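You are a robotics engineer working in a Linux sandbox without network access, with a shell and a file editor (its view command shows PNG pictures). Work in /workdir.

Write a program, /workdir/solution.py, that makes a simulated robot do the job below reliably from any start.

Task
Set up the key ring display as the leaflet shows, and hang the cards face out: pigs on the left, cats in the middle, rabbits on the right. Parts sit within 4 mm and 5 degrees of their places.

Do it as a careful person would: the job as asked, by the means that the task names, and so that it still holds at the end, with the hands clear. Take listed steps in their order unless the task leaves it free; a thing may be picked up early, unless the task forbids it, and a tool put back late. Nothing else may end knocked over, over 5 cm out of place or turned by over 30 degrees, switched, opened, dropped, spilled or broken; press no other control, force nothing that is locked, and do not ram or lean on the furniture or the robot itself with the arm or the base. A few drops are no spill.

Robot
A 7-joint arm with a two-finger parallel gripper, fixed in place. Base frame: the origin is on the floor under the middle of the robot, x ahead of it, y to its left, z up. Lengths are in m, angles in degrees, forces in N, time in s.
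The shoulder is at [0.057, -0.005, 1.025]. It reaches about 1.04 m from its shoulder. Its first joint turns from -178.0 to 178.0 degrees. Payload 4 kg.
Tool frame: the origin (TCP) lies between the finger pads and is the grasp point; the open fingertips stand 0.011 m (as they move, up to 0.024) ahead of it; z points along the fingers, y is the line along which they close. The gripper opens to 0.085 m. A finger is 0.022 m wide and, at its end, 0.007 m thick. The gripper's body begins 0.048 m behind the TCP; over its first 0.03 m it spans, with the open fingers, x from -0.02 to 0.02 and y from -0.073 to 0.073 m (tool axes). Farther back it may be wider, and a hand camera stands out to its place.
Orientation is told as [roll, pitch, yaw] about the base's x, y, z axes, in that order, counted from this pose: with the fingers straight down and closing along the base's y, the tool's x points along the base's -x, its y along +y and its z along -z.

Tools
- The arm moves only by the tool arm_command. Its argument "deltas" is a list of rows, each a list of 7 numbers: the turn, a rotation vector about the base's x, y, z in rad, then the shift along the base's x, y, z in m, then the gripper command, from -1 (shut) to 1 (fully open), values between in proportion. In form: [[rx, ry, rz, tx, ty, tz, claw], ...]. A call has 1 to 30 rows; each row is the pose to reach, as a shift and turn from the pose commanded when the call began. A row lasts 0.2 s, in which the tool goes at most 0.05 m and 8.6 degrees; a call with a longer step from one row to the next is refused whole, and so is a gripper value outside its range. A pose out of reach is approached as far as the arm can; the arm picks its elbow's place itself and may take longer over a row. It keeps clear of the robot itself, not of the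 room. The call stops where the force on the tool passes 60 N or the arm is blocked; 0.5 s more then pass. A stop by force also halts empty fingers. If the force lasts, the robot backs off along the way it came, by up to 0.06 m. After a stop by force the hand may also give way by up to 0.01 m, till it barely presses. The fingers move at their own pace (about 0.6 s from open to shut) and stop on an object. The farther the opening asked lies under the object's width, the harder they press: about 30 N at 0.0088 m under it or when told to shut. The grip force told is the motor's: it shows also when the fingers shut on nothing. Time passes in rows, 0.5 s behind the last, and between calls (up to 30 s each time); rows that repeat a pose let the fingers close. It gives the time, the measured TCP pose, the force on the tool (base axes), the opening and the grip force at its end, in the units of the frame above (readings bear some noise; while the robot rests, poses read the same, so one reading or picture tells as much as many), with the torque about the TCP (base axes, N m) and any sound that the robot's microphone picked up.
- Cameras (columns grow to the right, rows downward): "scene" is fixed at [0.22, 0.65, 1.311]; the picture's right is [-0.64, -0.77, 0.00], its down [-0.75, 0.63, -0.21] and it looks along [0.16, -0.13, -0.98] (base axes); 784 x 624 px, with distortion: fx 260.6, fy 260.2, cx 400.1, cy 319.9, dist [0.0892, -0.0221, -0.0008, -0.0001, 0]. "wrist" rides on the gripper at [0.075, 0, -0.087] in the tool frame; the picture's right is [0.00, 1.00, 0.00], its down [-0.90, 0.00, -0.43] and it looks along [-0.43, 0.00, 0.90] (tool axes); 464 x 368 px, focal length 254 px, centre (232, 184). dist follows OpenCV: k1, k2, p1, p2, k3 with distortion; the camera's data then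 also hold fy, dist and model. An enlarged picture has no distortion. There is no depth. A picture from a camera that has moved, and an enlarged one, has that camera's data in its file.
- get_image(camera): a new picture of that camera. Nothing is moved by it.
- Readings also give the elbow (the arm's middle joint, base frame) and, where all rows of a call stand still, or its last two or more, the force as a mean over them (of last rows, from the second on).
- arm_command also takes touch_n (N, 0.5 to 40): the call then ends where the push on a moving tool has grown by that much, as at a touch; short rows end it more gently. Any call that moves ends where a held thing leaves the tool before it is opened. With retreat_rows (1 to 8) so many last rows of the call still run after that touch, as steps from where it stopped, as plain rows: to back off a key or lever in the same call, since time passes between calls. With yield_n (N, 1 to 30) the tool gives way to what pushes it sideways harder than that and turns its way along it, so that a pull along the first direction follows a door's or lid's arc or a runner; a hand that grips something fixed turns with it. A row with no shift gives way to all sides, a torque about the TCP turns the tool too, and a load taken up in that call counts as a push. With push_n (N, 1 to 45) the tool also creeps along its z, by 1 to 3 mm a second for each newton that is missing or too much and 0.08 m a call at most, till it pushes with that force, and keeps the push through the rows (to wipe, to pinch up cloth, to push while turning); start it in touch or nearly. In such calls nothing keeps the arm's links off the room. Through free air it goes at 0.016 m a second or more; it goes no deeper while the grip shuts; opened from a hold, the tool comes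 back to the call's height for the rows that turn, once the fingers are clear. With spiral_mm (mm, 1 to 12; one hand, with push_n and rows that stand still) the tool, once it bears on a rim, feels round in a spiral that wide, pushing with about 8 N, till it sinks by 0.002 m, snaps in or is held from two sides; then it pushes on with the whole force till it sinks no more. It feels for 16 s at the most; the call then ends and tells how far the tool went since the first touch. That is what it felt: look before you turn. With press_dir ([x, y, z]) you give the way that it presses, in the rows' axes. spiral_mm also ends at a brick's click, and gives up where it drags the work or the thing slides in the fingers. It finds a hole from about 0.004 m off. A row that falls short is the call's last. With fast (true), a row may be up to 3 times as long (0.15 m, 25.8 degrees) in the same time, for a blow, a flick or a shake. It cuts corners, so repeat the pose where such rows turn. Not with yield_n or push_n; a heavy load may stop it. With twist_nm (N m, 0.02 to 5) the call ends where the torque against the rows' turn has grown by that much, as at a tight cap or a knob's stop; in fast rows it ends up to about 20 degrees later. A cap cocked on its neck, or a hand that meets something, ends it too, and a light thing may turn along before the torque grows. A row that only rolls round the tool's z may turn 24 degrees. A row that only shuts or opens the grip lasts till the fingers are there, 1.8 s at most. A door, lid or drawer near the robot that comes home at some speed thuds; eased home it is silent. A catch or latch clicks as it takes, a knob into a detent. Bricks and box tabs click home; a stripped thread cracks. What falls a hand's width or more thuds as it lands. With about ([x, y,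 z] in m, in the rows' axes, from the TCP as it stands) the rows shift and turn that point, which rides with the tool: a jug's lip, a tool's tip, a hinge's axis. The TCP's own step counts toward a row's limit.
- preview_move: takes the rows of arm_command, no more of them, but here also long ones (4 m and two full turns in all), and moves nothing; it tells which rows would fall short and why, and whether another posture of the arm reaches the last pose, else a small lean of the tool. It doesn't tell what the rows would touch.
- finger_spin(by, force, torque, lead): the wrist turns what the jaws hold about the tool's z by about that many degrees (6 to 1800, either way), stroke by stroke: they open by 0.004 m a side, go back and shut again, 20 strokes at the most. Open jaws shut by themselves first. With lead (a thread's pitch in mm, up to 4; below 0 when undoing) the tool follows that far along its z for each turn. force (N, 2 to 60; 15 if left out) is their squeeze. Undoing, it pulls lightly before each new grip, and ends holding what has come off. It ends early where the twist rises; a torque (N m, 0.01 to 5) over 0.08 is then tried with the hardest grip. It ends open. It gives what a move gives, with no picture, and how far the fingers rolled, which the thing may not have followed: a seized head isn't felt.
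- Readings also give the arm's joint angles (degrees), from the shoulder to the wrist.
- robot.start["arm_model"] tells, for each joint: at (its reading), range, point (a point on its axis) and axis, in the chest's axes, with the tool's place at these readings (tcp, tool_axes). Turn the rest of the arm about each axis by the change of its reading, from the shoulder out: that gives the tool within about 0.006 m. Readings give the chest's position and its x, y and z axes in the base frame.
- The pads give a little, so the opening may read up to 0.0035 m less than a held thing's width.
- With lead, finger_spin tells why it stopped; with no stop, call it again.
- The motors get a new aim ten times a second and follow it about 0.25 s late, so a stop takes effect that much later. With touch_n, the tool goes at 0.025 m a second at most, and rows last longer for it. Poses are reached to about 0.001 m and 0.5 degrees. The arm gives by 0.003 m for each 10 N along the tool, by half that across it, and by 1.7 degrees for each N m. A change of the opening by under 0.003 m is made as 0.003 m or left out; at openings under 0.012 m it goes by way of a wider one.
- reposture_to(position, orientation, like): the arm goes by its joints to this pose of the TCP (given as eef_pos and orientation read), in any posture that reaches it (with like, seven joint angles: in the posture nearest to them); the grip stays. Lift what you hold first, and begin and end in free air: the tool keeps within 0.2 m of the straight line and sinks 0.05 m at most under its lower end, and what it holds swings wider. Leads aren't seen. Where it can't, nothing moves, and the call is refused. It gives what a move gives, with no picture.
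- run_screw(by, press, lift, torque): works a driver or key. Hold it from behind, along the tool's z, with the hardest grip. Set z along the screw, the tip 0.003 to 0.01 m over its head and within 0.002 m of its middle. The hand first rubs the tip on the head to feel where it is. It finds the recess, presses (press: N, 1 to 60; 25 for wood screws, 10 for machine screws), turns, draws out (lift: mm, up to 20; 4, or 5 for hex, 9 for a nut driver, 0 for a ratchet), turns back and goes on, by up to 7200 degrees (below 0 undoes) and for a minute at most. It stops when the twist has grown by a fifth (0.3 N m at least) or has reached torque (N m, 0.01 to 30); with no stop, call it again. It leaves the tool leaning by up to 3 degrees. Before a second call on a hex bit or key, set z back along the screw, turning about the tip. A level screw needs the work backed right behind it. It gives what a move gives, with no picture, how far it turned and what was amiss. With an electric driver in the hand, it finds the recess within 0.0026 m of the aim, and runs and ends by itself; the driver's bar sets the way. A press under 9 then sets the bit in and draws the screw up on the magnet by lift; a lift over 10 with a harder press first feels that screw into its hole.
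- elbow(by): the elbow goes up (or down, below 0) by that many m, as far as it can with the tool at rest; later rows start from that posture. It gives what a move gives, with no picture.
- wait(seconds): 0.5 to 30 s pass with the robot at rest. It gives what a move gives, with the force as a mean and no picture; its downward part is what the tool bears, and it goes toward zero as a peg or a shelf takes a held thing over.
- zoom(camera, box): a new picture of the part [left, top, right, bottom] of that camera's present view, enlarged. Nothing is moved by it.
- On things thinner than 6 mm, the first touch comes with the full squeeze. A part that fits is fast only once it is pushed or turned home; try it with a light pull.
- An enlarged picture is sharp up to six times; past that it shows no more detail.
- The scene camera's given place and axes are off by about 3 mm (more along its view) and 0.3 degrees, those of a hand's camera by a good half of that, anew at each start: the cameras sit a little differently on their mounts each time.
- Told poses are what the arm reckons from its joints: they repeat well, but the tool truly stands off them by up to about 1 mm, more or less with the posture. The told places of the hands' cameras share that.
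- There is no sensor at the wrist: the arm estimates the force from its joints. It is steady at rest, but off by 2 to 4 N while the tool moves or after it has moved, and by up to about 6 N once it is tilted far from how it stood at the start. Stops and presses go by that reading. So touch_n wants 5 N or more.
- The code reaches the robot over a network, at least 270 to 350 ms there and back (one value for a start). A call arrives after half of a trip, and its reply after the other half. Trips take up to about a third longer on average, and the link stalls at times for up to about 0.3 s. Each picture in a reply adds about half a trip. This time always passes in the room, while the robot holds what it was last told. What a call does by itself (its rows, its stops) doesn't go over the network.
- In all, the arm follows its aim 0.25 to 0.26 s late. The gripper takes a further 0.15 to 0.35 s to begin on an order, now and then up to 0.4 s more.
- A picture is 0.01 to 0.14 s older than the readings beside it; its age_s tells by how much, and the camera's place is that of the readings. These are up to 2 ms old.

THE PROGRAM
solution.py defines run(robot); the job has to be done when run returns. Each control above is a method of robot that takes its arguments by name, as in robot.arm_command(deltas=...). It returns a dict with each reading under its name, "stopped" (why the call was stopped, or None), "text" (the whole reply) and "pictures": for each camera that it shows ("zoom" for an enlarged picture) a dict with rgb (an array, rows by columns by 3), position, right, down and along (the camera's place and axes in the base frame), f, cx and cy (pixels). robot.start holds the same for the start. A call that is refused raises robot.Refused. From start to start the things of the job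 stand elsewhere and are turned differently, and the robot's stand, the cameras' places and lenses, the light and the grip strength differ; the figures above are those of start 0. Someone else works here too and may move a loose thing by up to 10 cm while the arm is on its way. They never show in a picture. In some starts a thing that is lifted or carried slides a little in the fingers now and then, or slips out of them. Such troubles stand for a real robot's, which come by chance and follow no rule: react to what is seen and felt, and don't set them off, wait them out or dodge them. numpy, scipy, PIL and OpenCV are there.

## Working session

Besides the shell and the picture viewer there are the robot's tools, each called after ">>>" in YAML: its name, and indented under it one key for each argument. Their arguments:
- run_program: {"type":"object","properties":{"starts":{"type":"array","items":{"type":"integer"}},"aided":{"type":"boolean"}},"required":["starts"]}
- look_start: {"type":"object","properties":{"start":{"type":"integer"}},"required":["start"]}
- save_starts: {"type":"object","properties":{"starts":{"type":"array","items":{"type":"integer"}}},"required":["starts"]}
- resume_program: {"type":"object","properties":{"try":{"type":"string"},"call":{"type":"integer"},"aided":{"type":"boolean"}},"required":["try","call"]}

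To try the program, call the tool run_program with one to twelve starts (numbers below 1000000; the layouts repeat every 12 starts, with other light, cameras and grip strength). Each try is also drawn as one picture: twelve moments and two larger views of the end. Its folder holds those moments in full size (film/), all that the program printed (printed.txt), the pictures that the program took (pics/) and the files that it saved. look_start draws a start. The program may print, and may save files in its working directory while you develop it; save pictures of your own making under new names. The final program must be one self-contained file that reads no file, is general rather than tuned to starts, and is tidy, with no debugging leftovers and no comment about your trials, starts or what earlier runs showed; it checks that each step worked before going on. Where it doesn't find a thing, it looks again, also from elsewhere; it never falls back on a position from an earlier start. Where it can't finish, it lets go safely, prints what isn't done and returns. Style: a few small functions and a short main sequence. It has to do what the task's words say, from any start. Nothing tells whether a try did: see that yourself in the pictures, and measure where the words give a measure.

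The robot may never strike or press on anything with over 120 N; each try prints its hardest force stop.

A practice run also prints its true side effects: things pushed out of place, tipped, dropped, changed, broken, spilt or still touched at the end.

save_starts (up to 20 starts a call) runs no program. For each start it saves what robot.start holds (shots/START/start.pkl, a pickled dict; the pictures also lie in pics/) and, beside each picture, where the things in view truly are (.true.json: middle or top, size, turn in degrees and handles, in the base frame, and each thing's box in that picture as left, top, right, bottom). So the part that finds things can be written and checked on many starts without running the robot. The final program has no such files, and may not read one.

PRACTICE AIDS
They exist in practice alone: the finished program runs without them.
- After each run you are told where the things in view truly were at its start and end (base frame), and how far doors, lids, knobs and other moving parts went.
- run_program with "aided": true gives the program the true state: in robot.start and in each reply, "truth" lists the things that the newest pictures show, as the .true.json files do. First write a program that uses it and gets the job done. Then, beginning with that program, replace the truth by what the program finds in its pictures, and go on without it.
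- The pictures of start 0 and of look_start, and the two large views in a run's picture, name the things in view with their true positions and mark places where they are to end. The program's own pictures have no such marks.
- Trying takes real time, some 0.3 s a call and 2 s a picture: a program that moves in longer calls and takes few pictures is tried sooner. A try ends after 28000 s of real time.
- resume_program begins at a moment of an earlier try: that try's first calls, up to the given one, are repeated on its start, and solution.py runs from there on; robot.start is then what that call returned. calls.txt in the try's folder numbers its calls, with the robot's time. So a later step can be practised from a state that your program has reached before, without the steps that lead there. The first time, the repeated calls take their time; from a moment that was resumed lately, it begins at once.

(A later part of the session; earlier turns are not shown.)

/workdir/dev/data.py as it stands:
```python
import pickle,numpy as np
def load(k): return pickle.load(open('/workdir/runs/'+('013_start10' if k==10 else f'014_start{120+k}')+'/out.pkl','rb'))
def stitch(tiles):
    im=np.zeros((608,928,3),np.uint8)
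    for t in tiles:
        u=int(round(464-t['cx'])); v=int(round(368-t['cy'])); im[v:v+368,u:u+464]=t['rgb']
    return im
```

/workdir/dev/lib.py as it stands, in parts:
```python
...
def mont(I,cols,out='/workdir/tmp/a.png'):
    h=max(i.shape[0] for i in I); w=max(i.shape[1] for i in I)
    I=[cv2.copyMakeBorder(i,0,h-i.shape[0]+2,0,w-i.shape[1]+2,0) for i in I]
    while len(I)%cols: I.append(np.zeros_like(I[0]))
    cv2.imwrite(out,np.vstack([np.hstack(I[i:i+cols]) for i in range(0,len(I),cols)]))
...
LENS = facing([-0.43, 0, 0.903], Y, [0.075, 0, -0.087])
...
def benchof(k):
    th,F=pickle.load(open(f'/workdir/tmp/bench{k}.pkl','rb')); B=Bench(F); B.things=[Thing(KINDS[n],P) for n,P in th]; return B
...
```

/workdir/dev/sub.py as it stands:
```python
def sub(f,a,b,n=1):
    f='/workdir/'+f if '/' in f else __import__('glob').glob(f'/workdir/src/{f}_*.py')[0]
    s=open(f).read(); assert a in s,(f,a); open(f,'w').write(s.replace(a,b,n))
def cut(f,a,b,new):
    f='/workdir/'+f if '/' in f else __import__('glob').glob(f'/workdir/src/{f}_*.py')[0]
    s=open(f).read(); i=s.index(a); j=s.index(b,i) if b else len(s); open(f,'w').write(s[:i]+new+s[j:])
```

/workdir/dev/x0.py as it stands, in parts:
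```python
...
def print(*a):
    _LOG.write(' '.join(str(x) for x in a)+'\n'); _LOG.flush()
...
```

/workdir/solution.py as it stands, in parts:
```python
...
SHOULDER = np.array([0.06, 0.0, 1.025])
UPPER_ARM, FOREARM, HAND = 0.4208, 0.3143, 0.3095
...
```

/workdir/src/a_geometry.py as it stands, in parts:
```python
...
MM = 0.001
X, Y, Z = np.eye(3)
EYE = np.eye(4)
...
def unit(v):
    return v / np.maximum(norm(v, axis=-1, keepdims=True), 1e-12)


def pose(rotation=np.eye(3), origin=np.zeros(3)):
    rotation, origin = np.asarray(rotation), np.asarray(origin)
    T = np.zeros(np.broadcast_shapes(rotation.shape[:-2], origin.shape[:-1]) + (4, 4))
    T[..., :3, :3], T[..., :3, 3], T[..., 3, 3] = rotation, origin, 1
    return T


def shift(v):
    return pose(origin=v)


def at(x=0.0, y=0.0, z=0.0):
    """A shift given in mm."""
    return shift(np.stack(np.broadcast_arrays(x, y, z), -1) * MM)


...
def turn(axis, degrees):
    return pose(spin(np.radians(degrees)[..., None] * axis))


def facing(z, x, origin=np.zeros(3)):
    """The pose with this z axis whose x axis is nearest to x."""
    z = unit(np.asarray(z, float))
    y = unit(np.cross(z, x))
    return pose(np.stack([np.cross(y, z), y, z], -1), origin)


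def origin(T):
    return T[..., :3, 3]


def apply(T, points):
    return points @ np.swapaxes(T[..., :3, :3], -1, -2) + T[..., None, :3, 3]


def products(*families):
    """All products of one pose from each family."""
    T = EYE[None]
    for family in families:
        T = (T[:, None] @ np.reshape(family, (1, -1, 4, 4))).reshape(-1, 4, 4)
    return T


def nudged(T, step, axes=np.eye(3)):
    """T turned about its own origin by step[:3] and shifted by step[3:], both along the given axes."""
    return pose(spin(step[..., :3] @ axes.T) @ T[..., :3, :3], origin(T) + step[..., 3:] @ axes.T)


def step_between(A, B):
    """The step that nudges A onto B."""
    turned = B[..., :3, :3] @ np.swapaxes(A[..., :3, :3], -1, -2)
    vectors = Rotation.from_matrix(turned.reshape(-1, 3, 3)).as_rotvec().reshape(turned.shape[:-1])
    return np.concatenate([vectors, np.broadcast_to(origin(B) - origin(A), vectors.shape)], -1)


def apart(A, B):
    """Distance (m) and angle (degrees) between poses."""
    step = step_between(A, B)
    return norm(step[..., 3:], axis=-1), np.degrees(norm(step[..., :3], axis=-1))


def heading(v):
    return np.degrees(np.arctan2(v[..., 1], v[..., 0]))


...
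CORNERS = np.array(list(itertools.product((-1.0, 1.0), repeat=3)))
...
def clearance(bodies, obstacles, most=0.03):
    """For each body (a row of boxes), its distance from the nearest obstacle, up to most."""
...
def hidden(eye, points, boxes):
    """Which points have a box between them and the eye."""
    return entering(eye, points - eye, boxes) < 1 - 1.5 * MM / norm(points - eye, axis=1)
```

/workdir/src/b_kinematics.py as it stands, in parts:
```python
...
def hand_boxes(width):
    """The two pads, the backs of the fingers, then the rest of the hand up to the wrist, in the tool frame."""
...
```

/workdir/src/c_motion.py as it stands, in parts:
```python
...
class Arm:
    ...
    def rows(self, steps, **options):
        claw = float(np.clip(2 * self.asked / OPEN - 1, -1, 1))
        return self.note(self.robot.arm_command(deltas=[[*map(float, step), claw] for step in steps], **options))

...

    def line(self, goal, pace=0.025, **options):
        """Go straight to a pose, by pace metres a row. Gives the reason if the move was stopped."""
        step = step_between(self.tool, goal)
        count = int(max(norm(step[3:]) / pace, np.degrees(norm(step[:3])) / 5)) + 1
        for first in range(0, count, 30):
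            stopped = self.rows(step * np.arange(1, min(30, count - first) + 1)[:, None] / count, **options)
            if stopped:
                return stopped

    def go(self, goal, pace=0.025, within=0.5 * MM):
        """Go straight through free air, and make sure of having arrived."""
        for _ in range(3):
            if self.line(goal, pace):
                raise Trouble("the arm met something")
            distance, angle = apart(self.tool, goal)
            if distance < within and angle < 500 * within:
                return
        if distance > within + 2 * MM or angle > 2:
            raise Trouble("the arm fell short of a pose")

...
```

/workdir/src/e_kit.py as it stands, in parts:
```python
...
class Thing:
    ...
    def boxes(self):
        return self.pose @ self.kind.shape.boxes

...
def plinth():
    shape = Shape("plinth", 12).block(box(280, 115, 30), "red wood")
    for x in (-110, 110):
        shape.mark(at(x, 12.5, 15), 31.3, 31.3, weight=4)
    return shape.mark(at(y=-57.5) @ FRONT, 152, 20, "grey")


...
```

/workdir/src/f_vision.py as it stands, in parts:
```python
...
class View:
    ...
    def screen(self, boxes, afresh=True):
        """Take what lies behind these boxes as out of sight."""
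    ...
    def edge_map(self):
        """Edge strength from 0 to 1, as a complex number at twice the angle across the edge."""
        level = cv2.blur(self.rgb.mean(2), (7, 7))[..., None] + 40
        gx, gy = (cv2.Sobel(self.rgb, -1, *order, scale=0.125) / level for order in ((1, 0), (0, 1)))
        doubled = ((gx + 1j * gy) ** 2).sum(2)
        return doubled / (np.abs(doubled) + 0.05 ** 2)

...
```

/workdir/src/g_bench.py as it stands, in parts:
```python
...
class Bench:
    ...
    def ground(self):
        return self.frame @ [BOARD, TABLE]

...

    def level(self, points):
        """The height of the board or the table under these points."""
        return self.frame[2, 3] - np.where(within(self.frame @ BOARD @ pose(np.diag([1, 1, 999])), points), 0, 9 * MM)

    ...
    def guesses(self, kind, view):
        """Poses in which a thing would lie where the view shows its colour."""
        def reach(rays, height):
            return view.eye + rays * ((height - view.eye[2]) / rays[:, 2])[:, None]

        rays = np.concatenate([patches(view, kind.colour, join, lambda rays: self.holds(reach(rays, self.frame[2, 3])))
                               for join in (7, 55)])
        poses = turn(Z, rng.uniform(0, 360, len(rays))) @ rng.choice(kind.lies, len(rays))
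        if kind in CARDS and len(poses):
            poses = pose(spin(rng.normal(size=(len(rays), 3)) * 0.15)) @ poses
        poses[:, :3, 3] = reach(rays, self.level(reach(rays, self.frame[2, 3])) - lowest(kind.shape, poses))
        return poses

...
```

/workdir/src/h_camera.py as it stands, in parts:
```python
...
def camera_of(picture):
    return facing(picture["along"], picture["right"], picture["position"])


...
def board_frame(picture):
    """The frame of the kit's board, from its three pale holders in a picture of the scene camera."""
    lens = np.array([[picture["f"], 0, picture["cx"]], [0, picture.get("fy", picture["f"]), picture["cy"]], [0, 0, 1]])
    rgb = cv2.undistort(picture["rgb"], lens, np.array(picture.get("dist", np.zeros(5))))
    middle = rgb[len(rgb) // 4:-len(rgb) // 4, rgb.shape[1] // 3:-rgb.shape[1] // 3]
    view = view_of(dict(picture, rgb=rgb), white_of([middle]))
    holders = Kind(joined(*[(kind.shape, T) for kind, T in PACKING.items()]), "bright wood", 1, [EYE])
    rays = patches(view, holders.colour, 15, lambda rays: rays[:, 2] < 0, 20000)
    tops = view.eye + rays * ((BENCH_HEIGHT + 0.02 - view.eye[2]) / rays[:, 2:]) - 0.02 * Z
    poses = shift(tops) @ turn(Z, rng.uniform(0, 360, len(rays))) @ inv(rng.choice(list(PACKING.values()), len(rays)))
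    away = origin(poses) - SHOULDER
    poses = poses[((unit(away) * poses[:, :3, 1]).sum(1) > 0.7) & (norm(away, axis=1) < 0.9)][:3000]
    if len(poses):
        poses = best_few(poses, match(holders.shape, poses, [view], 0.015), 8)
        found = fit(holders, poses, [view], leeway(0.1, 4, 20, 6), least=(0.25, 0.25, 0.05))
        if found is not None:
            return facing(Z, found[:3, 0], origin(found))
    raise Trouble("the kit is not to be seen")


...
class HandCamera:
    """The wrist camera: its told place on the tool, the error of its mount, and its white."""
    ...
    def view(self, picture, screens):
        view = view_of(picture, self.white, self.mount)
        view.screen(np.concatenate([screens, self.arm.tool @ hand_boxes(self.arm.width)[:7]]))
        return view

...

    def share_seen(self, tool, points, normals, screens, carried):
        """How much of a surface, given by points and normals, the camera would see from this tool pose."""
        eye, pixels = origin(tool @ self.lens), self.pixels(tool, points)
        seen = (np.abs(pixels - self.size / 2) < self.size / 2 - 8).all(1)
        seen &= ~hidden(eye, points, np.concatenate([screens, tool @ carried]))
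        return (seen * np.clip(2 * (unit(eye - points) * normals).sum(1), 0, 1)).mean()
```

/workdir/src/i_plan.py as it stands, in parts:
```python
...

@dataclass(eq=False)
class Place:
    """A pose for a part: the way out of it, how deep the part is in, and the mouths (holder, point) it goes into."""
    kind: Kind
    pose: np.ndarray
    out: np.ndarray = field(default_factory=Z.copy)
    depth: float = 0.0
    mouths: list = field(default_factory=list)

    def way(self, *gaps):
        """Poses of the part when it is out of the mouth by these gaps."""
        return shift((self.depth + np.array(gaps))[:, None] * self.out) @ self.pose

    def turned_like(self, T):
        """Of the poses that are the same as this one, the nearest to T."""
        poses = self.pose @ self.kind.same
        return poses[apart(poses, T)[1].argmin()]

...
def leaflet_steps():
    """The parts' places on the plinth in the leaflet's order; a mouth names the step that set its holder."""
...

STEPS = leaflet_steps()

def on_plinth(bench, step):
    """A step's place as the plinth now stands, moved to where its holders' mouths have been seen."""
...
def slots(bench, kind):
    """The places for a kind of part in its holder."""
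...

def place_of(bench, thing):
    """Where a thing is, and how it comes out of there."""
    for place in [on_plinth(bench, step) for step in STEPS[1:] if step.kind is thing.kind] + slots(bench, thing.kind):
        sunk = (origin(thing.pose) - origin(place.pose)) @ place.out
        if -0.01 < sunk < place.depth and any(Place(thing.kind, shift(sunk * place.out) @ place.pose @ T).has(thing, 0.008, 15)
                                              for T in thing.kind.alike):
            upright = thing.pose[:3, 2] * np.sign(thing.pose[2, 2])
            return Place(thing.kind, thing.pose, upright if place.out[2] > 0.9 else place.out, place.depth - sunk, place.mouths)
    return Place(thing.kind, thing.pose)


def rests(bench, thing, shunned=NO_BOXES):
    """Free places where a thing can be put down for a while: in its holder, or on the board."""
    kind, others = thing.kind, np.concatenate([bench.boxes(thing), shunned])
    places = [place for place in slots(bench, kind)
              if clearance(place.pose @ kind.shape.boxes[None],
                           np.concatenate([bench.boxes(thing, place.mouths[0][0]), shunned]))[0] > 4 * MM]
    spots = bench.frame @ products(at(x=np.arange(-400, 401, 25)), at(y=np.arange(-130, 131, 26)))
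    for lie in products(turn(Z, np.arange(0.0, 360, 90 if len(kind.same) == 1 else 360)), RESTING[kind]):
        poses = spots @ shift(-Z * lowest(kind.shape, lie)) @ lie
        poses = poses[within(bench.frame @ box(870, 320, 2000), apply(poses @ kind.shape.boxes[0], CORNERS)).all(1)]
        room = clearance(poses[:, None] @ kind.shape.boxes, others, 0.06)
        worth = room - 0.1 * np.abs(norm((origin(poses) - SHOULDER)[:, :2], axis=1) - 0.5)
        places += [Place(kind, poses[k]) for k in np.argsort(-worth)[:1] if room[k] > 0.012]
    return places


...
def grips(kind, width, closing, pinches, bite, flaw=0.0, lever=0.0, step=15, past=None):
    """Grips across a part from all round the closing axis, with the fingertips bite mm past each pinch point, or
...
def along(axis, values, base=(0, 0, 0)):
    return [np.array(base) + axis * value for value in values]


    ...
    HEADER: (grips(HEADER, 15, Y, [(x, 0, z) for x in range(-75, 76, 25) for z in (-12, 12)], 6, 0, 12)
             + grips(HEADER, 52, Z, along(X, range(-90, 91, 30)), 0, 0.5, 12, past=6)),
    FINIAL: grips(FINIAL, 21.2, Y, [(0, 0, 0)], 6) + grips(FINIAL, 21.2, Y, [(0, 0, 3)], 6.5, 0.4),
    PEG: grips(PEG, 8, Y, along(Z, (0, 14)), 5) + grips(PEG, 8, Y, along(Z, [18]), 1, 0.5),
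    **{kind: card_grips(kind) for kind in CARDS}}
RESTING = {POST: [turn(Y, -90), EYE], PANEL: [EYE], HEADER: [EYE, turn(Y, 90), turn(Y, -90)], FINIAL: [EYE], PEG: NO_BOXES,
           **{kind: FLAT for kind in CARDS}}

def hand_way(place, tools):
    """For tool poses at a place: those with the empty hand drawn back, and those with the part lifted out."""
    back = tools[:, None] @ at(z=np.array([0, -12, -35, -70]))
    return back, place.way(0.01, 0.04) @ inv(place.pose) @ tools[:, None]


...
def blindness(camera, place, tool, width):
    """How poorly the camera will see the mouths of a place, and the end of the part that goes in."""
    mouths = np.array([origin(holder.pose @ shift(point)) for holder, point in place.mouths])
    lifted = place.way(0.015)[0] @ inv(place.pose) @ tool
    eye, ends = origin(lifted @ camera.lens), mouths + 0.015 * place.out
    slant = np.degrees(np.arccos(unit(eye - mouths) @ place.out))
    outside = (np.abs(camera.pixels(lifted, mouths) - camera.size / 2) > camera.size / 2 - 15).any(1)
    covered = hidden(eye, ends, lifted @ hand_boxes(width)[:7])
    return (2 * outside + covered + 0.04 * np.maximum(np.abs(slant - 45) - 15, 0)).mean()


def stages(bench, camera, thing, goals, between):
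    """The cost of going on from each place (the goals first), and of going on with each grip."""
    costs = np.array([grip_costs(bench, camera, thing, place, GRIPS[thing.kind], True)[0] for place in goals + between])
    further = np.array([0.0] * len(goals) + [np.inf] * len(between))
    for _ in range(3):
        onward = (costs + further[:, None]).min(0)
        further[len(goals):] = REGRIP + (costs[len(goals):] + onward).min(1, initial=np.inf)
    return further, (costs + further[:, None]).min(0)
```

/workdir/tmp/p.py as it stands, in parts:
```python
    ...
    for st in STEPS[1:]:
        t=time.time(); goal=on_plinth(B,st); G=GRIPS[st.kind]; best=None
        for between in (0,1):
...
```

```bash
cd /workdir; export OMP_NUM_THREADS=1 OPENBLAS_NUM_THREADS=1; cat > tmp/t.py <<'E'
exec(open('dev/lib.py').read())
cam=HandCamera.__new__(HandCamera); cam.lens=LENS; cam.mount=EYE; cam.f=254; cam.centre=np.array([232,184]); cam.size=np.array([464,368])
B=benchof(1); sh=apply(inv(B.frame),SHOULDER[None])[0]/MM; print(sh)
for t in B.things: 
    L=inv(B.frame)@t.pose; print(t.kind.shape.name,origin(L)/MM,L[:3,0],L[:3,2])
th=B.one(HEADER); P=B.one(PLINTH); P.pose=B.frame@at(0,sh[1]+545,15)
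for q in B.all(PANEL): B.things.remove(q)
G=GRIPS[HEADER]
tools=np.array([th.pose@g.pose for g in G]); wr=norm(origin(tools)-HAND*tools[:,:3,2]-SHOULDER,axis=1)
room=np.array([clearance((T@hand_boxes(g.width+PLAY))[None],B.ground())[0] for T,g in zip(tools,G)])
for k in np.argsort(wr):
    if room[k]>-0.002: print(k,G[k].width,wr[k].round(3),(room[k]/MM).round(1),(inv(B.frame)@tools[k])[:3,2],origin(G[k].pose)/MM)
E
python tmp/t.py | head -50
```

```text
[ 139.43 -547.55  276.  ]
rack [-296.2    73.67    0.26] [ 1.  0. -0.] [ 0. -0.  1.]
card block [293.82  77.01  -1.1 ] [1. 0. 0.] [-0. -0.  1.]
peg block [289.42 -88.34  -0.6 ] [ 1.  0. -0.] [0. 0. 1.]
panel [-296.19  128.75   48.12] [1.   0.01 0.  ] [-0.  0.  1.]
panel [-295.96   73.61   47.94] [ 1.    0.01 -0.  ] [ 0. -0.  1.]
post [-290.58  -61.11   15.22] [-0.   -0.01  1.  ] [-1.   -0.01 -0.  ]
post [-290.31 -126.26   15.22] [-0. -0.  1.] [-1.   -0.01 -0.  ]
peg [316.81 -61.27  30.29] [1. 0. 0.] [-0. -0.  1.]
peg [207.05 -61.57  30.43] [ 1.  0. -0.] [ 0. -0.  1.]
peg [ 261.77 -115.43   30.38] [ 1.  0. -0.] [0. 0. 1.]
peg [261.84 -61.41  30.4 ] [1. 0. 0.] [-0. -0.  1.]
peg [ 316.69 -115.33   30.3 ] [1. 0. 0.] [-0.  0.  1.]
peg [ 207.07 -115.7    30.44] [ 1.  0. -0.] [0. 0. 1.]
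yellow card [373.97 109.13  42.44] [ 1.    0.01 -0.  ] [ 0.01 -0.09  1.  ]
blue card [213.98 108.86  42.21] [ 1.  0. -0.] [ 0.   -0.09  1.  ]
leaflet [318.28 242.97  -3.3 ] [ 1.    0.07 -0.  ] [0.   0.01 1.  ]
plinth [  7.64 154.32  14.76] [ 0.05 -1.   -0.  ] [ 0. -0.  1.]
header [-172.57  208.44   -1.53] [ 1.   -0.07 -0.  ] [-0.07 -1.   -0.02]
pink card [382.92  -4.59   4.57] [-0.06  1.    0.01] [-0.99 -0.06 -0.13]
pink card [228.15 141.95  20.91] [ 0.99 -0.01  0.1 ] [-0.06 -0.84  0.54]
yellow card [172.32  91.39  33.04] [-0.17  0.98 -0.01] [0.51 0.1  0.86]
blue card [245.31  27.16  18.78] [ 0.94  0.34 -0.  ] [-0.34  0.94  0.01]
finial [ 136.33 -130.1    22.3 ] [-1.    0.09  0.02] [ 0.01 -0.01  1.  ]
finial [371.54 193.84  13.76] [-0.99 -0.13 -0.02] [-0.02 -0.    1.  ]
403 0.052000000000000005 0.729 -1.4 [-0.71  0.07 -0.71] [104.17  15.95   0.  ]
402 0.052000000000000005 0.729 -1.4 [-0.71  0.07 -0.71] [104.17  15.95   0.  ]
365 0.052000000000000005 0.732 0.3 [-0.71  0.07 -0.71] [74.17 15.95  0.  ]
364 0.052000000000000005 0.732 0.3 [-0.71  0.07 -0.71] [74.17 15.95  0.  ]
405 0.052000000000000005 0.734 -1.2 [-0.5   0.05 -0.87] [100.02  16.86   0.  ]
404 0.052000000000000005 0.734 -1.2 [-0.5   0.05 -0.87] [100.02  16.86   0.  ]
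332 0.052000000000000005 0.735 0.4 [-0.71  0.07 -0.71] [44.17 15.95  0.  ]
331 0.052000000000000005 0.735 0.4 [-0.71  0.07 -0.71] [44.17 15.95  0.  ]
401 0.052000000000000005 0.736 -1.6 [-0.86  0.07 -0.5 ] [107.36  13.55   0.  ]
363 0.052000000000000005 0.736 -0.8 [-0.86  0.07 -0.5 ] [77.36 13.55  0.  ]
330 0.052000000000000005 0.738 -0.7 [-0.86  0.07 -0.5 ] [47.36 13.55  0.  ]
366 0.052000000000000005 0.739 0.8 [-0.5   0.05 -0.87] [70.02 16.86  0.  ]
367 0.052000000000000005 0.739 0.8 [-0.5   0.05 -0.87] [70.02 16.86  0.  ]
297 0.052000000000000005 0.74 0.4 [-0.71  0.07 -0.71] [14.17 15.95  0.  ]
296 0.052000000000000005 0.74 0.4 [-0.71  0.07 -0.71] [14.17 15.95  0.  ]
295 0.052000000000000005 0.74 -0.4 [-0.86  0.07 -0.5 ] [17.36 13.55  0.  ]
259 0.052000000000000005 0.744 1.5 [-0.86  0.07 -0.5 ] [-12.64  13.55   0.  ]
333 0.052000000000000005 0.746 0.9 [-0.5   0.05 -0.87] [40.02 16.86  0.  ]
334 0.052000000000000005 0.746 0.9 [-0.5   0.05 -0.87] [40.02 16.86  0.  ]
260 0.052000000000000005 0.746 1.8 [-0.71  0.07 -0.71] [-15.83  15.95   0.  ]
261 0.052000000000000005 0.746 1.8 [-0.71  0.07 -0.71] [-15.83  15.95   0.  ]
226 0.052000000000000005 0.749 1.6 [-0.86  0.07 -0.5 ] [-42.64  13.55   0.  ]
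407 0.052000000000000005 0.751 -1.1 [-0.26  0.04 -0.97] [95.19 16.21  0.  ]
406 0.052000000000000005 0.751 -1.1 [-0.26  0.04 -0.97] [95.19 16.21  0.  ]
227 0.052000000000000005 0.753 1.9 [-0.71  0.07 -0.71] [-45.83  15.95   0.  ]Exception ignored on flushing sys.stdout:
BrokenPipeError: [Errno 32] Broken pipe
```

```bash
cd /workdir; export OMP_NUM_THREADS=1 OPENBLAS_NUM_THREADS=1; cat > tmp/t.py <<'E'
exec(open('dev/lib.py').read())
I=[]
def plan_view(B,extra=[]):
    im=np.full((230,400,3),255,np.uint8)
    def px(p): q=apply(inv(B.frame),p)[:,:2]/MM; return np.int32(np.stack([q[:,0]*0.38+200,140-q[:,1]*0.38],1))
    col={'pink':(180,120,255),'yellow':(0,200,255),'blue':(255,120,0),'green':(0,160,0),'white':(0,0,0),'red wood':(40,70,160)}
    for b,c in [(B.frame@BOARD,(200,200,200))]+[(b,col.get(t.kind.colour,(120,170,190))) for t in B.things for b in t.boxes]+extra:
        cv2.polylines(im,[cv2.convexHull(px(apply(b,CORNERS)))],True,c,1)
    P=B.one(PLINTH).pose; cv2.line(im,*px(apply(P,np.array([[-.08,-.052,0],[.08,-.052,0]]))).tolist(),(0,0,255),2)
    return im
for k in range(12):
    B=benchof(k); sh=apply(inv(B.frame),SHOULDER[None])[0]/MM
    im=plan_view(B,[(B.frame@at(0,sh[1]+545,15)@PLINTH.shape.boxes[0],(255,0,255))]); cv2.putText(im,str(k),(2,12),0,0.5,(0,0,0)); I.append(im)
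mont(I,3)
E
python tmp/t.py; sed -n '/^def plan_view/,/return im/p' tmp/t.py >> dev/lib.py
```

```text
(no output)
```

View /workdir/tmp/a.png

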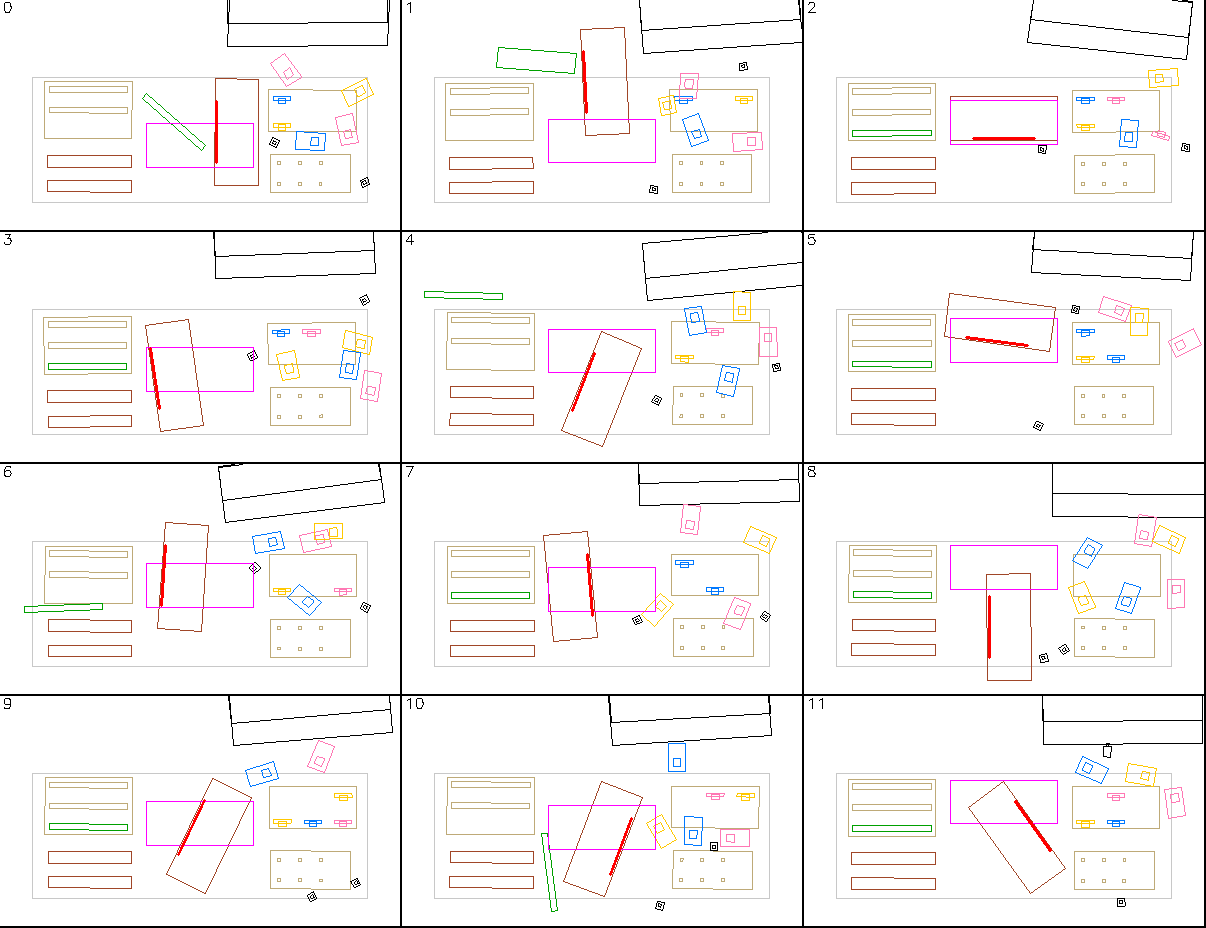

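```bash
cd /workdir; cat > tmp/e1.py <<'E'
import sys; sys.path.insert(0,'dev')
from sub import *
# ---- motion: follow a list of poses
cut('c','    def line(self','    def go(self','''    def follow(self, poses, **options):
        """Go through these poses, one a row. Gives the reason if the move was stopped."""
        last = self.tool
        for first in range(0, len(poses), 30):
            part = poses[first:first + 30]
            stopped, last = self.rows(step_between(last, part), **options), part[-1]
            if stopped:
                return stopped

    def line(self, goal, pace=0.025, **options):
        return self.follow(straight(self.tool, goal, pace), **options)

''')
sub('a','def heading(v):','''def straight(A, B, pace, degrees=5):
    """Poses on the straight way from A to B, at most pace and so many degrees apart."""
    distance, angle = apart(A, B)
    count = int(max(distance / pace, angle / degrees)) + 1
    return nudged(A, step_between(A, B) * np.arange(1, count + 1)[:, None] / count)


def level(T):
    """T with its z axis set upright."""
    return facing(Z, T[:3, 0], origin(T))


def heading(v):''')
sub('h','return facing(Z, found[:3, 0], origin(found))','return level(found)')
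sub('g','def level(self, points)','def height(self, points)')
sub('g','self.level(reach','self.height(reach')
sub('f','''        level = cv2.blur(self.rgb.mean(2), (7, 7))[..., None] + 40
        gx, gy = (cv2.Sobel(self.rgb, -1, *order, scale=0.125) / level for''','''        light = cv2.blur(self.rgb.mean(2), (7, 7))[..., None] + 40
        gx, gy = (cv2.Sobel(self.rgb, -1, *order, scale=0.125) / light for''')

# ---- places
cut('i','@dataclass(eq=False)\nclass Place','    def way(','''@dataclass(eq=False)
class Place:
    """A pose for a part: the way out of it, how deep the part is in, and the mouths (holder, point) it goes into.
    As drawn, it is told in the axes of its base, and a holder is the place of an earlier part."""
    kind: Kind
    pose: np.ndarray
    out: np.ndarray = field(default_factory=Z.copy)
    depth: float = 0.0
    mouths: list = field(default_factory=list)
    base: Kind = PLINTH
    drawn: "Place" = None
    risk: float = 0.0

    def points(self):
        return np.array([origin(holder.pose @ shift(point)) for holder, point in self.mouths])

''')
cut('i','STEPS = leaflet_steps()','def place_of','''def slots(kind):
    """The places for a kind of part in its holder."""
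    holder, poses, depth = SLOTS[kind]
    top = origin(holder.shape.boxes[0])[2] * 2
    return [Place(kind, T, Z, depth * MM, [(Place(holder, EYE), (origin(T) * [1, 1, 0] + top * Z) / MM)], holder, risk=0.3)
            for T in poses]


STEPS = leaflet_steps()
STORES = [place for kind in SLOTS for place in slots(kind)]


def located(bench, drawn):
    """A drawn place as its base now stands, moved to where its mouths have been seen."""
    base = level(bench.one(drawn.base).pose)
    place = Place(drawn.kind, base @ drawn.pose, base[:3, :3] @ drawn.out, drawn.depth, drawn=drawn, risk=drawn.risk)
    holders = [bench.placed.get(earlier) if earlier.mouths else bench.one(earlier.kind) for earlier, _ in drawn.mouths]
    if holders and None not in holders:
        points = np.array([point for _, point in drawn.mouths]) * MM
        place.mouths = [(holder, origin(inv(earlier.pose) @ shift(point)))
                        for holder, (earlier, _), point in zip(holders, drawn.mouths, points)]
        seen, points = place.points(), apply(base, points)
        twist = turn(Z, heading(seen[-1] - seen[0]) - heading(points[-1] - points[0]))
        place.pose = shift(seen.mean(0)) @ twist @ shift(-points.mean(0)) @ place.pose
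    return place


def places_for(bench, kind, drawn):
    return [located(bench, place) for place in drawn if place.kind is kind and bench.all(place.base)]


''')
sub('i','for place in [on_plinth(bench, step) for step in STEPS[1:] if step.kind is thing.kind] + slots(bench, thing.kind):','for place in places_for(bench, thing.kind, STEPS[1:] + STORES):')
sub('i','for place in slots(bench, kind)\n','for place in places_for(bench, kind, STORES)\n')
sub('i','''    for lie in products(turn(Z, np.arange(0.0, 360, 90 if len(kind.same) == 1 else 360)), RESTING[kind]):
''','''    for (lie, risk), yaw in itertools.product(RESTING[kind], range(0, 360, 90 if len(kind.same) == 1 else 360)):
        lie = turn(Z, yaw) @ lie
''')
sub('i','places += [Place(kind, poses[k]) for','places += [Place(kind, poses[k], risk=risk) for')
cut('i','RESTING = {','def hand_way','''# How a part may be put down on the board, and how risky that is.
RESTING = {POST: [(turn(Y, -90), 0), (EYE, 0.3)], PANEL: [(EYE, 1)], FINIAL: [(EYE, 3)], PEG: [],
           HEADER: [(EYE, 0.3), (turn(Y, 90), 1), (turn(Y, -90), 1)], **{kind: [(lie, 0) for lie in FLAT] for kind in CARDS}}


''')
sub('i','''             + grips(HEADER, 52, Z, along(X, range(-90, 91, 30)), 0, 0.5, 12, past=6)),''','''             + grips(HEADER, 52, Z, along(X, range(-90, 91, 30)), 0, 0.5, 12, past=6)
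             + grips(HEADER, 52, Z, along(X, range(-60, 61, 30)), 0, 1.5, 12, past=2.5)),''')
sub('i','''    mouths = np.array([origin(holder.pose @ shift(point)) for holder, point in place.mouths])
    lifted =''','''    mouths = place.points()
    lifted =''')
cut('i','    further = np.array([0.0]','    return further,','''    risks = np.array([place.risk for place in goals + between])
    further = risks + np.repeat([0, np.inf], [len(goals), len(between)])
    for _ in range(3):
        onward = (costs + further[:, None]).min(0)
        further[len(goals):] = (risks + REGRIP + (costs + onward).min(1))[len(goals):]
''')

# ---- camera
sub('h','''        view.screen(np.concatenate([screens, self.arm.tool @ hand_boxes(self.arm.width)[:7]]))
''','''        tool = camera_of(picture) @ inv(self.lens)
        view.screen(np.concatenate([screens, tool @ np.concatenate([hand_boxes(self.arm.width)[:7], self.arm.load[:load]])]))
''')
sub('h','''        view.screen(np.concatenate([screens, tool @ np.concatenate([hand_boxes(self.arm.width)[:7], self.arm.load[:load]])]))
''','''        view.screen(np.concatenate([screens, tool @ hand_boxes(self.arm.width)[:7]]))
''')
cut('h','    def share_seen(',None,'''    def sight(self, tool, points, areas, screens):
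        """How well the camera would see a surface, given by points and normals times areas, from this tool pose."""
        eye, pixels = origin(tool @ self.lens), self.pixels(tool, points)
        seen = (np.abs(pixels - self.size / 2) < self.size / 2 - 8).all(1) & ~hidden(eye, points, screens)
        facing_eye = np.maximum((unit(eye - points) * areas).sum(1), 0) / norm(areas, axis=1).sum()
        return seen @ (facing_eye * np.minimum(0.2 / norm(eye - points, axis=1), 1) ** 0.5)


''')
E
python tmp/e1.py; sed -i 's/on_plinth(B,st)/located(B,st)/' tmp/p.py; export OMP_NUM_THREADS=1 OPENBLAS_NUM_THREADS=1; python tmp/p.py 1 4
```

```text
[ 139. -548.] 1 po2.0 po3.5v pa2.5 pa2.4 he7.5v fi0.8 fi0.7 pe0.4 pe0.4 pe0.5 pi6.4v ye1.7 bl5.1v pe0.2 pe0.2 pe0.3 piinf(0,76) ye3.9v bl5.0v 26
[ 144. -490.] 4 po2.0 po3.4v pa1.5 pa1.4 he8.1v fi0.8 fi0.4 pe0.3 pe0.4 pe0.4 pi1.1 ye2.3 bl4.9v pe0.2 pe0.2 pe0.3 pi5.4v ye4.8v bl5.0v 23
```

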